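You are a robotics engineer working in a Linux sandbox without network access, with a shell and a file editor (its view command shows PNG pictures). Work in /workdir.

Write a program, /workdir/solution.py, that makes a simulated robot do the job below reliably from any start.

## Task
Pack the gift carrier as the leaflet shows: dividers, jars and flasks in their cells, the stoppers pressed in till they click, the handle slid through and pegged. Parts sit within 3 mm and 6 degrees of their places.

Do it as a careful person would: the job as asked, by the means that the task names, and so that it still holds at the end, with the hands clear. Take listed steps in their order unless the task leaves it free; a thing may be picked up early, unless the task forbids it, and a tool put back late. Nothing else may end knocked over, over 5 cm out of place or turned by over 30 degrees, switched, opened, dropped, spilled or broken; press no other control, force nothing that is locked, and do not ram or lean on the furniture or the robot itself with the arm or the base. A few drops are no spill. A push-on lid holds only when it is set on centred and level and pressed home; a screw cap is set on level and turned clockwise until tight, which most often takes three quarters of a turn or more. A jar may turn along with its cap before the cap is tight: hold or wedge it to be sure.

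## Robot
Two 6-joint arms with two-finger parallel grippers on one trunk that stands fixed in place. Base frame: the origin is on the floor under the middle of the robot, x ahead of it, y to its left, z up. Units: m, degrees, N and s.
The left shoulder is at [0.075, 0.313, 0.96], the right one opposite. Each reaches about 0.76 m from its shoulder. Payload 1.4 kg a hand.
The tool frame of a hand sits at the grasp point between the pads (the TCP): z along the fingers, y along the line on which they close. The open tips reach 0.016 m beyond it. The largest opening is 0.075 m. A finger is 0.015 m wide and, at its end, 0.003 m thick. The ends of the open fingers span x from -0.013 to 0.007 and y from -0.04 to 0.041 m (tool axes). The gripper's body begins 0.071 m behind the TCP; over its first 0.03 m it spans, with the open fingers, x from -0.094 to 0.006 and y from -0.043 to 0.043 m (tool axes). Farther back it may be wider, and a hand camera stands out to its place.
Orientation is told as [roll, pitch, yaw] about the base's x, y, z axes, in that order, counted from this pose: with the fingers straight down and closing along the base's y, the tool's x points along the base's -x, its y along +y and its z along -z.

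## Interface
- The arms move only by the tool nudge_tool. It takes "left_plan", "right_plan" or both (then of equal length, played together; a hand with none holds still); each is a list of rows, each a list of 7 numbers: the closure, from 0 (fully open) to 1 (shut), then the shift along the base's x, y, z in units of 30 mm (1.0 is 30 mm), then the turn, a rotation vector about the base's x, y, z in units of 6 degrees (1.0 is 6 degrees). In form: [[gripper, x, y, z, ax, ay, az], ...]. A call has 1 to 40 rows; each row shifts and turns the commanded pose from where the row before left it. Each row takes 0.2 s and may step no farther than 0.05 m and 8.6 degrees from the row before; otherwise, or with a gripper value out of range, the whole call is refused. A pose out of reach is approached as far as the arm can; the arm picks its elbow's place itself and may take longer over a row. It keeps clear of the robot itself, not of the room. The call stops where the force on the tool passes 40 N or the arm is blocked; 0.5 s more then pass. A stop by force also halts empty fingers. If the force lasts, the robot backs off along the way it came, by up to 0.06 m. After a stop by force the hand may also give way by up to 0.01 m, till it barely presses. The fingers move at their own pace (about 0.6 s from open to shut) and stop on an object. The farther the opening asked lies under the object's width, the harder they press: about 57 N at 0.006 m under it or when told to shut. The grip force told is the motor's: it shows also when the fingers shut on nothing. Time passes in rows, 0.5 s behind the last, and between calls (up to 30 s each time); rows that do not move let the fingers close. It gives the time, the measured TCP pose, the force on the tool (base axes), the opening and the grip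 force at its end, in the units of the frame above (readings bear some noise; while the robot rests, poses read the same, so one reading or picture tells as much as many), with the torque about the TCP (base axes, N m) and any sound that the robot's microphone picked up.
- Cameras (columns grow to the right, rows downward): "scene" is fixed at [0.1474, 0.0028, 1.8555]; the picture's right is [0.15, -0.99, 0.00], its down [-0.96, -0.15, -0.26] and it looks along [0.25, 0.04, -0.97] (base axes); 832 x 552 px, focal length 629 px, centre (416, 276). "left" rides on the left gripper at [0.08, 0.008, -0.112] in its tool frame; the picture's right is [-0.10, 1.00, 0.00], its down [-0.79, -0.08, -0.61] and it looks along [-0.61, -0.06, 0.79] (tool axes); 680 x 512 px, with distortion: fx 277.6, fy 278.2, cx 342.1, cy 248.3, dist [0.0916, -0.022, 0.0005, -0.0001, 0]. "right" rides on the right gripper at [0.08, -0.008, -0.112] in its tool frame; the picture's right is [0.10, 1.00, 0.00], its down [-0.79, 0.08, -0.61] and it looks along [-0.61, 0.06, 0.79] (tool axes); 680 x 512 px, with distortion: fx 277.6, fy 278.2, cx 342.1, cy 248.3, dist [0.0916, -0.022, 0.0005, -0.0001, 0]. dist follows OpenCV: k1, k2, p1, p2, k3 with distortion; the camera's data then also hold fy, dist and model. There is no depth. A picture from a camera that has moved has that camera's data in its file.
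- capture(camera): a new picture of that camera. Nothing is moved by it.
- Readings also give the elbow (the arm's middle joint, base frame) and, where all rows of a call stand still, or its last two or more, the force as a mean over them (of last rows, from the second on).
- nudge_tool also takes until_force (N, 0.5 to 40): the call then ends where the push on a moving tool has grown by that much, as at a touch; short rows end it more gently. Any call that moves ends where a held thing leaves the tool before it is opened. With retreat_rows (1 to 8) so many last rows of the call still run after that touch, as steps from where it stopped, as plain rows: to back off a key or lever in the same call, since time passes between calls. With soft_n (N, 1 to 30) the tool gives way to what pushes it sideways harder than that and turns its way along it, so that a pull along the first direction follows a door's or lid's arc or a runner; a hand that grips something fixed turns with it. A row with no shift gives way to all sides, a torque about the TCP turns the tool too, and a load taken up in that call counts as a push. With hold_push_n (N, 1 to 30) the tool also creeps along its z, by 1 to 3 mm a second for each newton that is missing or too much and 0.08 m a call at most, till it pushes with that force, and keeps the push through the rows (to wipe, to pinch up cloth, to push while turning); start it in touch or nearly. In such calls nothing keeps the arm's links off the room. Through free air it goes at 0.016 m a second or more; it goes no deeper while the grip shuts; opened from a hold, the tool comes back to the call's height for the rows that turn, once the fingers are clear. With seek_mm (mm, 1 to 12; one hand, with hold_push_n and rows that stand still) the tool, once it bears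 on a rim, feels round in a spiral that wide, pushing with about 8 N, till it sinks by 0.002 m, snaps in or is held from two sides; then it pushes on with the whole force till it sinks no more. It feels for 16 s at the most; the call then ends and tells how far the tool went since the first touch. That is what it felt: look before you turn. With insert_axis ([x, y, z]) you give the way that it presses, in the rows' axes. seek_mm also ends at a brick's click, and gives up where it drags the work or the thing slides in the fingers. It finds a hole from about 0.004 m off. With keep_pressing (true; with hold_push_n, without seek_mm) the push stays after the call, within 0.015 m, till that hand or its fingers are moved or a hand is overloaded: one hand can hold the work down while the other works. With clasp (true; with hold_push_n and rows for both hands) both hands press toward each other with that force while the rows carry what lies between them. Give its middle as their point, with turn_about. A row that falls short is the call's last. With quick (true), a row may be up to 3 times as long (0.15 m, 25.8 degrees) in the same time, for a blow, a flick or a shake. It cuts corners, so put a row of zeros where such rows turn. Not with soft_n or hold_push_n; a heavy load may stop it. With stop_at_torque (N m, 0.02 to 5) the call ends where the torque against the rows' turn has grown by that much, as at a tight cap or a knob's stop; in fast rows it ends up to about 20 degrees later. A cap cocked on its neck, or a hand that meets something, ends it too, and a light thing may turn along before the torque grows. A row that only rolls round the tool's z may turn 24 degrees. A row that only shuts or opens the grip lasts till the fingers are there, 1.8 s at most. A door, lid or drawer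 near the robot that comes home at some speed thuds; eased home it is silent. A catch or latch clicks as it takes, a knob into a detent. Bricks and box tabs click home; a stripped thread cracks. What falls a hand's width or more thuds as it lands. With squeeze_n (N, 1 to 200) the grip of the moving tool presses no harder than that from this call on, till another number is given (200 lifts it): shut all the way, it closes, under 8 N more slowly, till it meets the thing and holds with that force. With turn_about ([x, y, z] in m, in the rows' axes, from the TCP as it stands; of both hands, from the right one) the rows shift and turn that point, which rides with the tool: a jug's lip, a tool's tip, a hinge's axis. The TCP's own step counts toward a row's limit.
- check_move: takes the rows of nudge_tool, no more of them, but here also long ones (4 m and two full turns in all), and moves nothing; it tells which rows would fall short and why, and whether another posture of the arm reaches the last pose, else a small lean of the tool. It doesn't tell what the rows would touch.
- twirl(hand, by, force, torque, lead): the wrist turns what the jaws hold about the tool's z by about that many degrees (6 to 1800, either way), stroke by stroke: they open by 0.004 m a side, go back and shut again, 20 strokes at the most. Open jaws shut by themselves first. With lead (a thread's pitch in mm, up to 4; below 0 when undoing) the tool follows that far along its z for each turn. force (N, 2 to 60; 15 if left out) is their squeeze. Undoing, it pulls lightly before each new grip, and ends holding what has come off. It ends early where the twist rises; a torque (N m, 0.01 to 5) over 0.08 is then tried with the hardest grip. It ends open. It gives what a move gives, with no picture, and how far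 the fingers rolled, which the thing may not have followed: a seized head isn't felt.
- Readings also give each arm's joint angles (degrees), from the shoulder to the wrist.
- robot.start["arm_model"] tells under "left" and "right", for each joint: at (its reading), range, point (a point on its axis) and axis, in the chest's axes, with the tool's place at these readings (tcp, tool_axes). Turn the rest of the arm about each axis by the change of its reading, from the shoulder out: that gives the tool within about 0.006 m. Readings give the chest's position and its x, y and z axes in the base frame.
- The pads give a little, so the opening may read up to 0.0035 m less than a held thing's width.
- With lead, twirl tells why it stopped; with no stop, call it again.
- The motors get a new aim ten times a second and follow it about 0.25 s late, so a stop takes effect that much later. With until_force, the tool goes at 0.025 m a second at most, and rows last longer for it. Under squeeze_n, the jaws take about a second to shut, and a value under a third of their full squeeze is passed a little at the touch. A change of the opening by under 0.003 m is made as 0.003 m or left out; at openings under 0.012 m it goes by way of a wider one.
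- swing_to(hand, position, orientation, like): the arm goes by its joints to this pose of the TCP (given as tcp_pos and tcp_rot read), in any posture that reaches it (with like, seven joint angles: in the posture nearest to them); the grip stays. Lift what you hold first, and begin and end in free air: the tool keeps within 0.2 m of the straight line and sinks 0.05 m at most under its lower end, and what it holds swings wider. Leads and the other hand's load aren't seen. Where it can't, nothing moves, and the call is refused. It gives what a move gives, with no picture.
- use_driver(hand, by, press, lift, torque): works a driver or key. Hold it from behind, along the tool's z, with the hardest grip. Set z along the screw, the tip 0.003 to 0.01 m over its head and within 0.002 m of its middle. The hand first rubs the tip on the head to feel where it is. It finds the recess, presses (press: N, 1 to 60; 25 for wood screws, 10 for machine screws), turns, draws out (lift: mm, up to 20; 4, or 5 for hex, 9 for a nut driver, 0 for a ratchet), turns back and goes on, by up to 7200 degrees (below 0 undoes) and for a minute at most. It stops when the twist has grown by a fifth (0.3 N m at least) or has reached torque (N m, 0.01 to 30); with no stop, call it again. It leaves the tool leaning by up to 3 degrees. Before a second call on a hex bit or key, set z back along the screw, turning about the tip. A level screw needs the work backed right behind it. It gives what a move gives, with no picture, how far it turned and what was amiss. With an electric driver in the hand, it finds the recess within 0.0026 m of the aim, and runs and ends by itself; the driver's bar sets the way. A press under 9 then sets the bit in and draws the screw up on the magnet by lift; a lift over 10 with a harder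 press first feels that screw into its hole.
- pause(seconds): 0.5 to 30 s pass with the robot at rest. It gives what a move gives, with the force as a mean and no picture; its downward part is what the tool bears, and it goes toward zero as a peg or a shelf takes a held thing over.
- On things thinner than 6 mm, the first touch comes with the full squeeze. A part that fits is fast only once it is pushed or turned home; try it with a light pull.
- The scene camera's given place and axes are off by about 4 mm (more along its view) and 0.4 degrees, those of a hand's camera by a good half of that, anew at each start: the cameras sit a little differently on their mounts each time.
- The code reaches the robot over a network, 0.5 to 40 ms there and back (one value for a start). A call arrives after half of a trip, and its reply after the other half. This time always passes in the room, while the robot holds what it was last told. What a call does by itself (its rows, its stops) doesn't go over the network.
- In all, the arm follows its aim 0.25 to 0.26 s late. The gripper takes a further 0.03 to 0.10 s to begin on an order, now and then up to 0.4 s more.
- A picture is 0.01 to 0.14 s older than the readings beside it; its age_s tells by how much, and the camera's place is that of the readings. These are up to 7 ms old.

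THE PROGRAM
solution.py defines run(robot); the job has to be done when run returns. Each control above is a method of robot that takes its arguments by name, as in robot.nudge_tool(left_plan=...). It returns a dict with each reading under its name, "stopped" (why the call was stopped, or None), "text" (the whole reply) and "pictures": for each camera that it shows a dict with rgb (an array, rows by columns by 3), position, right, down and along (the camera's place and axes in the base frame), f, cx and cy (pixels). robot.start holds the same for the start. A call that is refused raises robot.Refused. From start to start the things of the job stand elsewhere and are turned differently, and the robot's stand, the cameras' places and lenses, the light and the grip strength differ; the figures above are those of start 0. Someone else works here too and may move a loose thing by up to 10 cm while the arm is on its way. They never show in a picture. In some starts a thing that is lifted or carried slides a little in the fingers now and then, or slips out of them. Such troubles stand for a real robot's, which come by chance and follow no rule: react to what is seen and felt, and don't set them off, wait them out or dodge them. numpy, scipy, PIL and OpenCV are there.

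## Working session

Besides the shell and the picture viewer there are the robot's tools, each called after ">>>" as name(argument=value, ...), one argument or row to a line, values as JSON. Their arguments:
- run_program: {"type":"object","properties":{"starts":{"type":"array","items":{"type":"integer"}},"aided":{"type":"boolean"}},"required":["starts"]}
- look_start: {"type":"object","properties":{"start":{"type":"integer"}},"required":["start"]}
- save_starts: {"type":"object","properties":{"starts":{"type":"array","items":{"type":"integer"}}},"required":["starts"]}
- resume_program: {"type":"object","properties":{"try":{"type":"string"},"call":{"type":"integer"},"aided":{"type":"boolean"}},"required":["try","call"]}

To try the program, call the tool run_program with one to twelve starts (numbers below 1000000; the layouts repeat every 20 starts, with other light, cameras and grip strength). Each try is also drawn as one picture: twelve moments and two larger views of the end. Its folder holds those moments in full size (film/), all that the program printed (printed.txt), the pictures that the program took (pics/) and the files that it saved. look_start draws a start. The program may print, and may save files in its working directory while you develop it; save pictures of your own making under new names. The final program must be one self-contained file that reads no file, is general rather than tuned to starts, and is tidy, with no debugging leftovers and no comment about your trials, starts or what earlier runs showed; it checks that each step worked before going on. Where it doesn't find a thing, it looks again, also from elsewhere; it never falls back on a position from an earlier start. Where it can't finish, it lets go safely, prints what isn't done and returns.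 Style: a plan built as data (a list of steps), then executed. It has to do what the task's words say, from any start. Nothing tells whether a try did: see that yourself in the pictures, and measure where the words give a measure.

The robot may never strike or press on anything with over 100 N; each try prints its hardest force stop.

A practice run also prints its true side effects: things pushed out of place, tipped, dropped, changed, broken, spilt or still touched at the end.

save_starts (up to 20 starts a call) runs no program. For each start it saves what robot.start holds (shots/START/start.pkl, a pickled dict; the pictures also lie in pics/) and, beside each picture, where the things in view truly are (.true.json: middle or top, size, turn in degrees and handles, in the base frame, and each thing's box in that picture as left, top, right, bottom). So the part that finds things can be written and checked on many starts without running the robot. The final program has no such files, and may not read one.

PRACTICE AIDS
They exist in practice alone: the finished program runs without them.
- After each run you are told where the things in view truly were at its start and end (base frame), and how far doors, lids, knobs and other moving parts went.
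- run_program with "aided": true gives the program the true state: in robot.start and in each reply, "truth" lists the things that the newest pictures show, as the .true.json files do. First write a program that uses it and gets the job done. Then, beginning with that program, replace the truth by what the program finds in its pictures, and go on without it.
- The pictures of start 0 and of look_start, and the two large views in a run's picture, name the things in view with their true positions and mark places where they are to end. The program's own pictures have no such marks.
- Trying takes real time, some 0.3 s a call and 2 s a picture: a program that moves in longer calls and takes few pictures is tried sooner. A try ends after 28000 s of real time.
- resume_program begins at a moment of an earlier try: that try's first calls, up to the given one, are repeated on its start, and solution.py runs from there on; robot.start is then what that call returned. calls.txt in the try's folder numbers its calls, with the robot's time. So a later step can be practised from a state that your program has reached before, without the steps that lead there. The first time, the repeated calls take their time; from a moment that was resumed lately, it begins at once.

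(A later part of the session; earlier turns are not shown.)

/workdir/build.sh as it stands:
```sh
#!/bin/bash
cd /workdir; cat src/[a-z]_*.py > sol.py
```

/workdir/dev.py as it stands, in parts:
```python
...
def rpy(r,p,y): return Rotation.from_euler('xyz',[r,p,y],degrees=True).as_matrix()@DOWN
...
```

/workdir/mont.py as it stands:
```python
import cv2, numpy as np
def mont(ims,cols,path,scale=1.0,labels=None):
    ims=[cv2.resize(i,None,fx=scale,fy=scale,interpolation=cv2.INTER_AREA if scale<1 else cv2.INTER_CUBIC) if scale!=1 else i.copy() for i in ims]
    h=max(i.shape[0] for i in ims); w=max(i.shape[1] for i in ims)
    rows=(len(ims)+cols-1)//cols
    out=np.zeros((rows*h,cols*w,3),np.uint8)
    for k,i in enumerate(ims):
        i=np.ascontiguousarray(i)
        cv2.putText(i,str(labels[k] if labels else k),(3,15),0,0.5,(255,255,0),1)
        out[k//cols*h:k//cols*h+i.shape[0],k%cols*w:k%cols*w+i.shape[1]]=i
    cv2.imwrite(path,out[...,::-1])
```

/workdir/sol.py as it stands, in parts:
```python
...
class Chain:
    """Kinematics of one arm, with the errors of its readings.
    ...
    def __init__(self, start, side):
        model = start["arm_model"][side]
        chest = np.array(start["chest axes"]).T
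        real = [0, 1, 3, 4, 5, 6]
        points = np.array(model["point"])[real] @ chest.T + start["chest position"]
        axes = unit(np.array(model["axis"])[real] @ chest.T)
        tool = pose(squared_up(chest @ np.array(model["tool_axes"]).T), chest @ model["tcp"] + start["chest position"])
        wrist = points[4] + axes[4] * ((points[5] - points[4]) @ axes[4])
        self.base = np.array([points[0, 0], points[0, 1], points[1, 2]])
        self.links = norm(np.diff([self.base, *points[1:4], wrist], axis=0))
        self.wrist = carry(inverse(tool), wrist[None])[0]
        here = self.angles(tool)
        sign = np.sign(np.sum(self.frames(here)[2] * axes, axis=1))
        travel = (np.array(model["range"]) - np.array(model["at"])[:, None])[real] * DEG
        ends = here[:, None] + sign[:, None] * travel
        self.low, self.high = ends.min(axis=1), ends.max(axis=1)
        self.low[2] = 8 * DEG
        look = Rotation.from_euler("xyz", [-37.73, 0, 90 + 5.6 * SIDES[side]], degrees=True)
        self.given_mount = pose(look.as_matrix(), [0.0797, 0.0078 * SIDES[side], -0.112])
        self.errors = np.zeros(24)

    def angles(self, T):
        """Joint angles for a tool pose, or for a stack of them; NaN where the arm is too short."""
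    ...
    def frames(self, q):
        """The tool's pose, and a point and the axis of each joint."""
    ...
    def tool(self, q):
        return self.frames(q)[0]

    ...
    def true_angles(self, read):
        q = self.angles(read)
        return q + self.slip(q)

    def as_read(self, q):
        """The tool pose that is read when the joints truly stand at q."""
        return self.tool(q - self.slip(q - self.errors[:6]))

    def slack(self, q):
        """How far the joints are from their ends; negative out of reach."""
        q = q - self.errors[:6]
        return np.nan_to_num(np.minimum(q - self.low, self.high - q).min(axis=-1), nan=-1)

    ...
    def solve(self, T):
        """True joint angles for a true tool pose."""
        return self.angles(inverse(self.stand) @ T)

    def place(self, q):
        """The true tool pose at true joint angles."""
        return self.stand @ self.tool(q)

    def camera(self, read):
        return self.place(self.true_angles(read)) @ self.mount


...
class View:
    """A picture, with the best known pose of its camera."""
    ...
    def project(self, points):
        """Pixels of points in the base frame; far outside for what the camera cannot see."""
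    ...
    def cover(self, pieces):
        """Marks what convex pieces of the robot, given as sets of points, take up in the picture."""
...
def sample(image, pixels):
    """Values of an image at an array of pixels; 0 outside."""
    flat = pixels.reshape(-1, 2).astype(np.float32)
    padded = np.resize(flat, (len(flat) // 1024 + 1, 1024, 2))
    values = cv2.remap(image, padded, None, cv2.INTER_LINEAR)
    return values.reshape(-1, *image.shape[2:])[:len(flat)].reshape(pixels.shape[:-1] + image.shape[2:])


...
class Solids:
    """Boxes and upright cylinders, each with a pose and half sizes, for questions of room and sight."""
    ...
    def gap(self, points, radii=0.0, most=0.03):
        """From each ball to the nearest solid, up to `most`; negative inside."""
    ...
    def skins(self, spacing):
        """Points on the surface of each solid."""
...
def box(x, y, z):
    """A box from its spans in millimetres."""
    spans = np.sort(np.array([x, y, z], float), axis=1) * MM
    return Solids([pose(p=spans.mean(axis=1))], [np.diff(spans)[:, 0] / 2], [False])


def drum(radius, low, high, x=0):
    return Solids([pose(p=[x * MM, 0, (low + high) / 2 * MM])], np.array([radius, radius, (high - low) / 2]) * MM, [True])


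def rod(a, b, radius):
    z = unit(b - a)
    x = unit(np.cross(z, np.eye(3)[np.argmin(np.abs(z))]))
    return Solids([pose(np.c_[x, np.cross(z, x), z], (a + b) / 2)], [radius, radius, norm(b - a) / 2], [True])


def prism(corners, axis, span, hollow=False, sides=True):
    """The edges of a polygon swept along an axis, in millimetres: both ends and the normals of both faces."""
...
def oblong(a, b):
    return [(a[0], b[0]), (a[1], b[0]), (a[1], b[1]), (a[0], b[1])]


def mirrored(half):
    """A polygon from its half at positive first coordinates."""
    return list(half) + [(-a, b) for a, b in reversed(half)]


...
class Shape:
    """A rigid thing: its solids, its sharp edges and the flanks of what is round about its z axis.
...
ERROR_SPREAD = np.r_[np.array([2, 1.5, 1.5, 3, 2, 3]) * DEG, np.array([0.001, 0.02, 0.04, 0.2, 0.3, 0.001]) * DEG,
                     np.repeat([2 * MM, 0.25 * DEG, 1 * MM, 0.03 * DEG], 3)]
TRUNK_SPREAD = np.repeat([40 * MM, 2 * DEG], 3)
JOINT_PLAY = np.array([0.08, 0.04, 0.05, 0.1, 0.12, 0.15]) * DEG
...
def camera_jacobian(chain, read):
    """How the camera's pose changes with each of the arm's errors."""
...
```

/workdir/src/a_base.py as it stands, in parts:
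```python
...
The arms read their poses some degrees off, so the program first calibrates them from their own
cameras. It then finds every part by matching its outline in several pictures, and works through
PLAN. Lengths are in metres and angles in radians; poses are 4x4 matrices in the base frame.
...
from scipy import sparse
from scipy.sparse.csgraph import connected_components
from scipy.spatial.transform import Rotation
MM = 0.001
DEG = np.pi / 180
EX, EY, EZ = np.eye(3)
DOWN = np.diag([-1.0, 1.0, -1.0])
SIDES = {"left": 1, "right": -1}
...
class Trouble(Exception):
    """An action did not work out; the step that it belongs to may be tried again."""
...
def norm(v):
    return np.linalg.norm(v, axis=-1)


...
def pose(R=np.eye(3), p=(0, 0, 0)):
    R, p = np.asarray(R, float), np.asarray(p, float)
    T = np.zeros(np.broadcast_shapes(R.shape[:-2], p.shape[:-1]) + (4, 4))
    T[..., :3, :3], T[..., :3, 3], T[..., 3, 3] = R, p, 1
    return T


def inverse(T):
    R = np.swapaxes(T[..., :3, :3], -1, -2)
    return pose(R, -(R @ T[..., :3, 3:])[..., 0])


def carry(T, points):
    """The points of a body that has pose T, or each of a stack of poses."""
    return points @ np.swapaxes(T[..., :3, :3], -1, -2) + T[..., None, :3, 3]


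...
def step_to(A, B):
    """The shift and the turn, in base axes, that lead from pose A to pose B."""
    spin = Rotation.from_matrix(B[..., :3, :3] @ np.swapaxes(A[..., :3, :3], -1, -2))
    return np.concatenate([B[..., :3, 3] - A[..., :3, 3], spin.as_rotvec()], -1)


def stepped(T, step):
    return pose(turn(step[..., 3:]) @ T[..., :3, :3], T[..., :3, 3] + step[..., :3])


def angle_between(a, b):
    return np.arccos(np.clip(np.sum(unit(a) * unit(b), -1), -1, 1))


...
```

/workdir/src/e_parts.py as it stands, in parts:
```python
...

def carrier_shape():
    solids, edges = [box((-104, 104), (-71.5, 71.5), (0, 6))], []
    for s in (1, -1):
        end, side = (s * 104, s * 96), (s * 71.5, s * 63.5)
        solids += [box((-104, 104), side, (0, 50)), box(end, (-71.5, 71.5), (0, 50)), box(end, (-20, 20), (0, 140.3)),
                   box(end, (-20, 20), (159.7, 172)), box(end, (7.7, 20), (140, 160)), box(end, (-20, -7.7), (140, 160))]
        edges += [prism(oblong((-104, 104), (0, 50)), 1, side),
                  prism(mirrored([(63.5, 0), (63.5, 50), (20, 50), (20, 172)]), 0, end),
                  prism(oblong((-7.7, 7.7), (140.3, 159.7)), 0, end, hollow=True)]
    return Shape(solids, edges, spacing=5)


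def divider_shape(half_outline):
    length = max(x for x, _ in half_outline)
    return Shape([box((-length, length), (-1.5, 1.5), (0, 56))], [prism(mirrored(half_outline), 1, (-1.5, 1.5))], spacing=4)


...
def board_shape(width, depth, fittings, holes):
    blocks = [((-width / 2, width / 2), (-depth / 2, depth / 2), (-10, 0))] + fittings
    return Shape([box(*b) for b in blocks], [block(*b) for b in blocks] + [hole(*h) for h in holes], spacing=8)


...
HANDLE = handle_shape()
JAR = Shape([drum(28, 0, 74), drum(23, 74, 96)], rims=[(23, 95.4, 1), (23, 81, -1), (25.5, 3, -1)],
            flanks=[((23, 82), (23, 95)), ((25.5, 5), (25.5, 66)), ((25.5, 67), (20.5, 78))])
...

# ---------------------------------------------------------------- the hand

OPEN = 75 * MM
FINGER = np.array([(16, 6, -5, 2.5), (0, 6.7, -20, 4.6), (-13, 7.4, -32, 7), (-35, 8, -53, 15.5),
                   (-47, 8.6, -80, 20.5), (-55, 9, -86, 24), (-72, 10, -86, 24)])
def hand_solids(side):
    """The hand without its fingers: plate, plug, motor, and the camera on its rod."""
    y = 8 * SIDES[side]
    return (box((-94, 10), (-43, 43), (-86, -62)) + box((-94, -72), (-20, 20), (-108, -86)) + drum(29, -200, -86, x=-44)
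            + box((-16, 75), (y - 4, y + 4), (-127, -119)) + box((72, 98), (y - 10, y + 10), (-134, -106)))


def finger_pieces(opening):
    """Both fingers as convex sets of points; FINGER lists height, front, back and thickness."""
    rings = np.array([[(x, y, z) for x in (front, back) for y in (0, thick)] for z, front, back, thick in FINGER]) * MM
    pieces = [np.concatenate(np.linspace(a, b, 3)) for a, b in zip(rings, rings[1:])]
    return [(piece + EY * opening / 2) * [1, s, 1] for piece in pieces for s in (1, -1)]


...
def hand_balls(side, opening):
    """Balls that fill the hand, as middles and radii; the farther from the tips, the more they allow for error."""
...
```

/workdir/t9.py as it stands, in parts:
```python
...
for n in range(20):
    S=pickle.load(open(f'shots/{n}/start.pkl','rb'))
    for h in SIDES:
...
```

View /workdir/v/a.png

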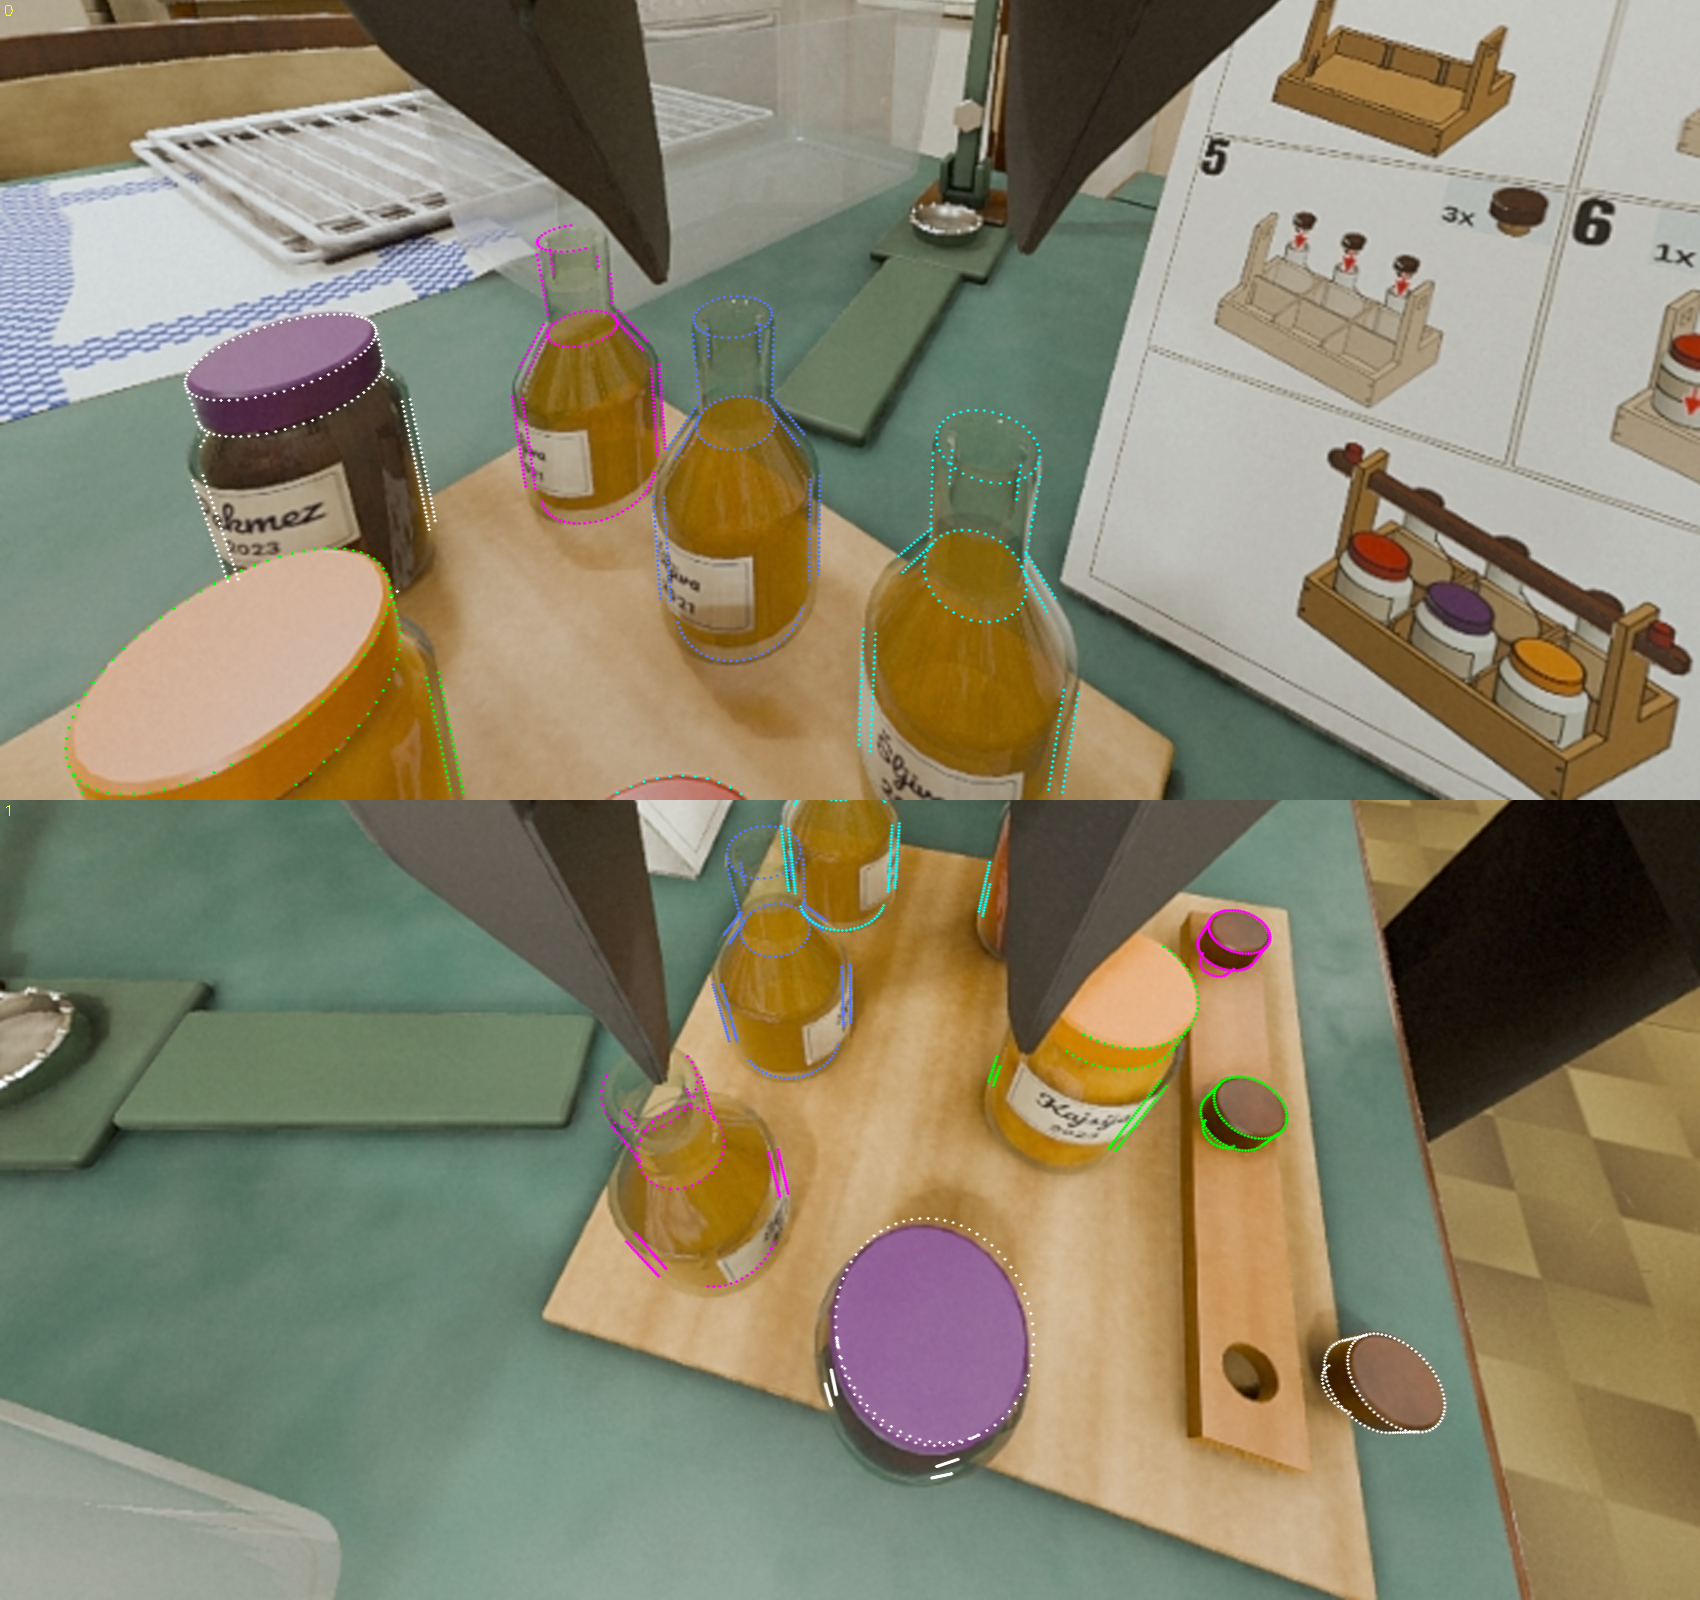

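```bash
cd /workdir && python - <<'E'
s=open('src/e_parts.py').read()
a=s.index('def carrier_shape'); b=s.index('def divider_shape')
s=s[:a]+'''def carrier_shape():
    solids = [box((-104, 104), (-71.5, 71.5), (0, 5))]
    edges = [prism(oblong((-96.3, 96.3), (-63.7, 63.7)), 2, (5, 5), hollow=True, sides=False)[4:]]
    for s in (1, -1):
        end, side = (s * 104.2, s * 96.3), (s * 71.5, s * 63.7)
        solids += [box((-104, 104), side, (0, 49.2)), box(end, (-71.5, 71.5), (0, 49.2)), box(end, (-20, 20), (0, 140.3)),
                   box(end, (-20, 20), (159.7, 172)), box(end, (7.8, 20), (140, 160)), box(end, (-20, -7.8), (140, 160))]
        edges += [prism(oblong((-104.2, 104.2), (0, 49.2)), 1, side),
                  prism(mirrored([(63.7, 0), (63.7, 49.2), (20, 49.2), (20, 172.1)]), 0, end),
                  prism(oblong((-7.8, 7.8), (140.3, 159.7)), 0, end, hollow=True)]
    return Shape(solids, edges, spacing=5)


'''+s[b:]
a=s.index('JAR = Shape'); b=s.index('# ---------------------------------------------------------------- the hand')
s=s[:a]+'''JAR = Shape([drum(28, 0, 74), drum(23, 74, 96)], rims=[(22.9, 95.7, 1), (22.9, 83, -1), (24, 3, -1)],
            flanks=[((22.9, 83), (22.9, 95)), ((25.5, 5), (25.5, 66)), ((25.5, 69), (20.9, 77)), ((27.9, 8), (27.9, 66))],
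            opaque=[drum(24.8, 4, 68), drum(19.5, 68, 83), drum(22.6, 83.3, 95.4)])
FLASK = Shape([drum(28, 0, 58), drum(23, 58, 68), drum(17.5, 68, 78), drum(12.3, 78, 115)],
              rims=[(12.9, 75.6, 1), (12, 115, 1), (24, 2, -1)],
              flanks=[((24.6, 5), (24.6, 52)), ((23.5, 55), (13, 75)), ((27.9, 8), (27.9, 54)), ((26.2, 58), (14.1, 79)),
                      ((11.8, 84), (12.5, 112)), ((8.1, 101), (8.1, 113))],
              opaque=[drum(24, 3, 53), drum(18, 53, 64), drum(12, 64, 75)])
STOPPER = Shape([drum(12.3, 13, 27), drum(7.3, 0, 13)], rims=[(12.3, 26.2, 1), (12.2, 13.1, -1), (6.7, 0.3, -1)],
                flanks=[((12.3, 13.5), (12.3, 26)), ((7.3, 2), (7.3, 13))], spacing=2,
                opaque=[drum(12.3, 13, 26.3), drum(7, 0, 13)])
PEG = Shape([drum(6.9, 24, 40), drum(3, 0, 24)], rims=[(6.8, 39.6, 1), (6.5, 24.2, -1), (1.8, 0.3, -1)],
            flanks=[((6.9, 25), (6.9, 39)), ((3.05, 5), (3.05, 24)), ((2, 0.5), (3.05, 4.5))], spacing=1.5,
            opaque=[drum(6.9, 24, 40), drum(3, 4, 24)])
GLASS_BOARD = board_shape(270, 270, [((-110, 110), (-115, -85), (0, 13.7))], [(8.1, x, -100, 13.7) for x in (-88, 0, 88)])
CARD_BOARD = board_shape(
    280, 270,
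    [((-x, x), (y + s * 2.2, y + s * 7.8), (0, 11.7)) for x, y in ((80, 110), (55, 60), (55, 12)) for s in (1, -1)]
    + [((x - 5, x + 5), (-60, -20), (0, 8)) for x in (-80, 80)] + [((-70, 70), (-115, -85), (0, 26))],
    [(3.6, x, -100, 26) for x in (-35, 35)])


'''+s[b:]
open('src/e_parts.py','w').write(s)
E
cat > src/h_arm.py <<'E'
# ---------------------------------------------------------------- moving an arm

ROOM = 20 * MM
JOINT_COST = np.array([0.45, 0.4, 0.3, 0.2, 0.17, 0.12])


class Arm:
    """An arm with its hand. `goal` is the true pose that it is sent to, and `lead` what its soft joints need on top."""

    def __init__(self, rig, side):
        self.rig, self.side = rig, side
        self.chain = Chain(rig.reply, side)
        self.body = hand_solids(side)
        self.aim, self.lead = self.read, np.zeros(6)
        self.closure = 0.0
        self.held, self.grip = None, None

    def reading(self, name):
        return self.rig.reply[f"{self.side}_{name}"]

    @property
    def read(self):
        return pose(Rotation.from_euler("xyz", self.reading("tcp_rot"), degrees=True).as_matrix() @ DOWN, self.reading("tcp_pos"))

    @property
    def q(self):
        return self.chain.true_angles(self.read)

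    @property
    def T(self):
        return self.chain.place(self.q)

    @property
    def goal(self):
        return self.chain.place(self.chain.true_angles(stepped(self.aim, -self.lead)))

    @property
    def opening(self):
        return self.reading("opening")

    def links(self, q):
        """Both ends and the radius of the upper arm, the forearm and the two parts of the wrist."""
        _, points, axes = self.chain.frames(q)
        shoulder, elbow, bend, wrist = np.moveaxis(points[..., 1:5, :], -2, 0)
        across = axes[..., 4, :]
        ends = [(shoulder, elbow), (elbow, bend), (bend, wrist + 0.05 * across), (wrist, wrist + 0.07 * across)]
        return [(*np.moveaxis(carry(self.chain.stand, np.stack(pair, -2)), -2, 0), radius)
                for pair, radius in zip(ends, (0.05, 0.048, 0.042, 0.038))]

    def solids(self, q):
        fingers = sum((box((back, front), (s * self.opening / 2 / MM, s * (self.opening / 2 / MM + thick)), (z, ahead))
                       for (ahead, *_), (z, front, back, thick) in zip(FINGER, FINGER[1:]) for s in (1, -1)), Solids())
        return sum((rod(*link) for link in self.links(q)), (self.body + fingers).at(self.chain.place(q)))

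    def pieces(self):
        """The hand and the arm as convex sets of points, for what they cover in a picture."""
        hand = [carry(self.T, piece) for piece in finger_pieces(self.opening) + self.body.skins(0.02)]
        return hand + [rod(*link).skins(0.04)[0] for link in self.links(self.q)]

    def clearance(self, q, solids, opening, load=()):
        """How much room the arm has at each of a stack of joint angles; `load` are points that ride with the tool."""
        balls, radii = hand_balls(self.side, opening)
        load = np.reshape(load, (-1, 3))
        points, radii = [carry(self.chain.place(q), np.r_[balls, load])], [radii, np.zeros(len(load))]
        for (a, b, radius), count in zip(self.links(q)[1:], (7, 3, 3)):
            points.append(np.linspace(a, b, count, axis=-2))
            radii.append(np.full(count, radius))
        return solids.gap(np.concatenate(points, -2), np.concatenate(radii)).min(axis=-1)

    def send(self, aims, rest=0, **options):
        """Commands a run of poses, as they are read, and tells why the call was stopped, if it was."""
        aims = np.array([self.aim, *aims] + [[self.aim, *aims][-1]] * rest)
        rows = np.c_[np.full(len(aims) - 1, self.closure), step_to(aims[:-1], aims[1:]) / np.repeat([30 * MM, 6 * DEG], 3)]
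        for first in range(0, len(rows), 40):
            self.rig.reply = self.rig.robot.nudge_tool(**{f"{self.side}_plan": rows[first:first + 40].tolist()}, **options)
            self.aim = aims[min(first + 40, len(rows))]
            stopped = self.rig.reply["stopped"] or ("out of reach" if "out of reach" in self.rig.reply["text"] else None)
            if stopped:
                self.aim = self.read
                self.lead = np.zeros(6)
                return stopped
        return None

    def paced(self, poses, pace):
        """Poses along a finely sampled path, one for each row, that start and end gently."""
        steps = step_to(poses[:-1], poses[1:])
        along = np.r_[0, np.cumsum(np.maximum(norm(steps[:, :3]), 0.3 * norm(steps[:, 3:])) + 1e-9)]
        count = int(along[-1] / pace + 1.9)
        speeds = np.minimum(1, 0.4 * np.minimum(np.arange(count) + 1, count - np.arange(count)))
        while along[-1] / speeds.sum() * speeds.max() > pace:
            speeds = np.insert(speeds, len(speeds) // 2, min(1, speeds.max() + 0.2))
        at = np.interp(np.cumsum(speeds) / speeds.sum() * along[-1], along, np.arange(len(along)))
        whole = np.minimum(at.astype(int), len(steps) - 1)
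        return list(stepped(poses[whole], steps[whole] * (at - whole)[:, None]))

    def line(self, *targets, pace=12 * MM, rest=1, **options):
        """Moves the tool in straight lines through true poses."""
        aims = []
        for a, b in zip((self.goal, *targets), targets):
            q = self.chain.solve(stepped(a, step_to(a, b) * np.linspace(0, 1, 12)[:, None]))
            if self.chain.slack(q).min() <= -2 * DEG:
                raise Trouble("the way leads out of reach")
            aims += self.paced(stepped(self.chain.as_read(q), self.lead), pace)
        return self.send(aims, rest, **options)

    def settle(self, target, point=np.zeros(3), within=0.8 * MM, tries=6):
        """Brings a point that rides with the tool to where it is with the tool at the target."""
        stopped = self.line(target, rest=2)
        for attempt in range(tries):
            T = self.T
            miss, spin = (carry(target, point[None]) - carry(T, point[None]))[0], step_to(T, target)[3:]
            if stopped or (norm(miss) < within and norm(spin) < 1.2 * DEG):
                break
            spin = spin * (norm(spin) > 0.8 * DEG)
            change = np.r_[miss - np.cross(spin, T[:3, :3] @ point), spin] * (1 if attempt == 0 else 0.7)
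            self.lead = self.lead + change
            if norm(self.lead[:3]) > 30 * MM:
                raise Trouble("the hand does not get to its place")
            stopped = self.send([stepped(self.aim, change / 2), stepped(self.aim, change)], rest=1)
        return stopped

    def open_to(self, opening):
        self.closure = float(np.clip(1 - opening / OPEN, 0, 1))
        return self.send([], rest=2)

    def route(self, goal, solids, opening):
        """Joint angles to pass on a free way to the goal, found in a lazily checked road map."""
        load = carry(self.grip, self.held.kind.skin) if self.held else ()
        ends = np.array([self.q, goal])
        places, spare = self.chain.place(ends), self.clearance(ends, solids, opening, load) - 1 * MM

        def lean(q):
            return angle_between((self.chain.place(q) @ self.grip)[..., :3, 2], EZ) if self.held and self.held.kind.filled else 0 * q[..., 0]

        def free(q):
            apart = step_to(places[:, None], self.chain.place(q))
            need = np.min(spare[:, None] + 0.2 * norm(apart[..., :3]) + 0.015 * norm(apart[..., 3:]), axis=0)
            return (self.clearance(q, solids, opening, load) > np.minimum(need, ROOM)) & (lean(q) < lean(ends).max() + 12 * DEG)

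        for spread in (0, 0.25, 0.45, 0.8):
            draw = self.rig.draw
            blend = np.clip(draw.uniform(-0.5, 1.5, (1500 if spread else 0, 1)), 0, 1)
            nodes = ends[0] + blend * (goal - ends[0]) + spread * draw.normal(size=(len(blend), 6)) * draw.uniform(size=blend.shape)
            nodes = nodes[(self.chain.slack(nodes) > 3 * DEG) & (lean(nodes) < lean(ends).max() + 8 * DEG)][:300]
            nodes = np.r_[ends, nodes[free(nodes)][:70]] if len(nodes) else ends
            length = norm((nodes[:, None] - nodes) * JOINT_COST)
            cost, checked = length + 0.03, set()
            for _ in range(250):
                before = dijkstra(cost, indices=1, return_predecessors=True)[1]
                if before[0] < 0:
                    break
                path = [0]
                while path[-1] != 1:
                    path.append(before[path[-1]])
                for a, b in zip(path, path[1:]):
                    if (a, b) not in checked and not free(np.linspace(nodes[a], nodes[b], int(length[a, b] / 0.007) + 3)).all():
                        cost[a, b] = cost[b, a] = 0
                        break
                    checked.add((a, b))
                else:
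                    return nodes[path]
        raise Trouble(f"no free way for the {self.side} arm")

    def travel(self, goal, opening=None, rest=2):
        """Goes to true joint angles round all that is known to stand in the way, setting the opening meanwhile."""
        widest = max(self.opening, opening or 0)
        path = self.route(goal, self.rig.obstacles(self), widest)
        if opening is not None:
            self.closure = 1 - opening / OPEN
        self.lead = self.lead * bool(self.held)
        aims = []
        for a, b in zip(path, path[1:]):
            poses = stepped(self.chain.as_read(np.linspace(a, b, 40)), self.lead)
            aims += self.paced(poses if aims else np.r_[self.aim[None], poses[1:]], (28 if self.held else 40) * MM)
        stopped = self.send(aims, rest)
        if stopped:
            raise Trouble(f"the {self.side} arm was stopped on its way: {stopped}")

    def look(self):
        view = View(self.side, self.rig.robot.capture(camera=self.side)["pictures"][self.side], opening=self.opening)
        view.read = view.T @ inverse(self.chain.given_mount)
        view.T = self.chain.camera(view.read)
        view.cover(self.pieces()[:-4] + self.rig.other(self).pieces())
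        return view


E
sed -i 's/from scipy.sparse.csgraph import connected_components/from scipy.sparse.csgraph import connected_components, dijkstra/' src/a_base.py; ./build.sh
cat > t12.py <<'E'
from dev import *
for n in range(0,20,3):
    S=pickle.load(open(f'shots/{n}/start.pkl','rb'))
    class R: reply=S
    for h in SIDES:
        a=Arm(R,h); v=View(h,S['pictures'][h]); print(step_to(a.chain.given_mount,inverse(a.read)@v.T)*U,end=' ')
    print()
print(S['pictures']['left']['position'],S['pictures']['left']['right'])
a=Arm(R,'left'); c=a.chain; print(c.low/DEG,c.high/DEG)
rng=np.random.default_rng(0)
q=rng.uniform(c.low+8*DEG,c.high-8*DEG,(600000,6)); q[:,0]=rng.uniform(-1.3,1.1,len(q)); T=c.tool(q); C=T@c.mount
ok=(T[:,2,3]>.97)&(C[:,2,3]<1.22)&(T[:,2,2]<-.45)&(T[:,0,3]<.57)&(T[:,0,3]>.2)&(T[:,1,3]>-.02)&(T[:,1,3]<.62)
q=q[ok]; so=box((-500,2000),(-2000,2000),(0,955))+box((600,2000),(-2000,2000),(0,1100))+box((-500,140),(-150,150),(0,2000))
ok=a.clearance(q,so,OPEN)>0.008; q=q[ok][:5000]; print(len(q))
G=np.stack(np.meshgrid(np.arange(.25,.63,.04),np.arange(-.12,.62,.04),[.80]),-1).reshape(-1,3)
v=View('left',S['pictures']['left']); v.T=c.mount; v.cover(finger_pieces(.03)+a.body.skins(.02)); cv2.imwrite('v/a.png',(v.rgb*(.4+.6*v.free[...,None])).astype(np.uint8)[...,::-1])
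C=c.tool(q)@c.mount; L=carry(inverse(C),G); v.T=np.eye(4); vis=sample(v.free,np.round(v.project(L)))>0
d=G-C[:,None,:3,3]; r=norm(d); d=d/r[...,None]
Inf=(np.eye(3)-d[...,None]*d[...,None,:])*(vis*np.clip(-d[...,2]/.75,0,1)**2/r**2)[...,None,None]
pr=np.diag(np.r_[ERROR_SPREAD[:12],np.repeat([.4*MM,.1*DEG],3),TRUNK_SPREAD]**-2.)
def info(x):
    J=camera_jacobian(c,c.tool(x)); p=J[:,:6]*JOINT_PLAY; return J.T@np.linalg.inv(p@p.T+np.diag(np.repeat([.4*MM,.06*DEG],3)**2))@J
K=np.array([info(x) for x in q])
w=rng.uniform(c.low+8*DEG,c.high-8*DEG,(400000,6)); T=c.tool(w); ok=(T[:,2,3]>.78)&(T[:,2,3]<.97)&(T[:,2,2]<-.5)&(T[:,0,3]>.28)&(T[:,0,3]<.6)&(T[:,1,3]>-.12)&(T[:,1,3]<.58); w=w[ok][:200]
JW=[]
for x in w:
    J=camera_jacobian(c,c.tool(x)); T=c.tool(x); JW.append(J[:3]+np.cross(J[3:].T,T[:3,3]-(T@c.mount)[:3,3]).T)
JW=np.concatenate(JW); Q=JW.T@JW/len(w)
# the world's gauge is set by the boards, so the stand counts as free
def val(A,Kk): return np.log(np.linalg.det(A+3*np.eye(3))).mean(-1), np.sqrt(np.einsum('ij,...ji->...',Q,np.linalg.inv(Kk+pr)))*1000
N=11; sel=list(rng.integers(len(q),size=N))
for it in range(3*N):
    k=it%N; rest=sel[:k]+sel[k+1:]; cov,err=val(Inf[rest].sum(0)+Inf,K[rest].sum(0)+K); sel[k]=np.argmax(cov-2*np.log(err))
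print(cov[sel[k]],err[sel[k]],vis[sel].sum(0).reshape(-1,10).T)
park=c.angles(pose(rpy(0,-10,0),[.27,.47,1.03])); print(park/DEG)
P=np.r_[[park],q[sel]]; Dm=norm((P[:,None]-P)*JOINT_COST); o=list(range(N+1)); tl=lambda o:sum(Dm[a,b] for a,b in zip(o,o[1:]+o[:1]))
for _ in range(20000):
    i,j=sorted(rng.integers(1,N+1,2)); o2=o[:i]+o[i:j+1][::-1]+o[j+1:]
    if tl(o2)<tl(o): o=o2
print(tl(o)); print(np.round(P[o]/DEG).astype(int).tolist()); print(c.tool(P[o])[:,:3,3])
E
python t12.py
```

```text
[ 0.03 -0.95  0.75 -0.05 -0.05  0.08] [ 0.52 -1.38 -0.56  0.01 -0.07  0.1 ] 
[0.01 0.68 0.92 0.02 0.02 0.05] [-0.02  1.39 -0.34  0.05 -0.02 -0.01] 
[-0.99  0.43  0.47 -0.04  0.02  0.07] [-1.11  0.72 -0.33 -0.07 -0.08  0.1 ] 
[-0.4   0.29  0.53 -0.11  0.02  0.08] [-0.8   1.03 -0.48 -0.1   0.01  0.08] 
[ 0.34 -0.63  0.73  0.02  0.05 -0.09] [ 0.61 -1.06 -0.71 -0.01  0.03 -0.05] 
[ 0.42  0.31  0.91  0.04 -0.03  0.09] [ 1.28  0.8  -0.61  0.06 -0.08  0.12] 
[-0.58 -0.06  0.59 -0.05 -0.    0.12] [-1.18  0.13 -0.36 -0.04  0.05  0.13] 
[0.14 0.51 1.11] [0.09 1.   0.01]
[-173.01 -177.97    8.    -74.24  -88.   -118.01] [147.99  28.03 161.21 101.76  88.   117.99]
5000
8.974038880573508 0.7803897880935713 [[4 4 4 4 5 5 6 8 7 7 6 5 6 6 5 4 5 4 3]
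 [5 6 5 4 6 6 8 8 8 9 8 8 7 7 5 6 6 4 4]
 [5 5 4 4 6 7 7 7 8 9 7 8 8 8 6 6 6 4 4]
 [4 5 5 5 7 7 8 8 9 8 7 8 8 8 7 6 7 7 5]
 [4 4 5 7 8 9 8 7 7 8 8 8 8 8 8 7 8 7 6]
 [4 5 6 6 8 8 7 7 7 7 7 8 8 7 6 8 7 7 5]
 [4 5 6 7 7 8 8 6 7 6 4 6 5 6 8 8 7 6 5]
 [4 6 6 7 8 8 8 5 6 6 5 6 8 7 8 8 7 5 5]
 [3 5 6 7 7 8 7 6 6 6 5 6 6 7 6 5 7 6 6]
 [4 5 5 7 6 7 6 7 7 7 6 4 5 5 6 7 5 5 6]]
[ 37.2  -89.08  77.43  93.65  -6.03  36.78]
4.750452310530085
[[37, -89, 77, 94, -6, 37], [35, -55, 44, 93, -35, -105], [62, -80, 93, 85, -36, -79], [37, -111, 125, 76, -54, -98], [-28, -148, 96, 87, 30, 58], [-43, -108, 114, 41, -4, -95], [-14, -97, 90, 85, -2, -26], [-10, -73, 68, 91, 9, -38], [-34, -57, 45, 86, 9, -101], [-39, -58, 48, 88, 2, 107], [-34, -77, 92, 77, 63, 98], [34, -72, 67, 75, -3, 104]]
[[0.27 0.47 1.03]
 [0.51 0.45 1.04]
 [0.31 0.48 0.98]
 [0.3  0.28 1.01]
 [0.2  0.35 1.17]
 [0.28 0.02 1.01]
 [0.3  0.21 1.01]
 [0.39 0.24 0.99]
 [0.46 0.02 1.  ]
 [0.46 0.04 1.  ]
 [0.42 0.26 1.04]
 [0.41 0.57 1.01]]
```

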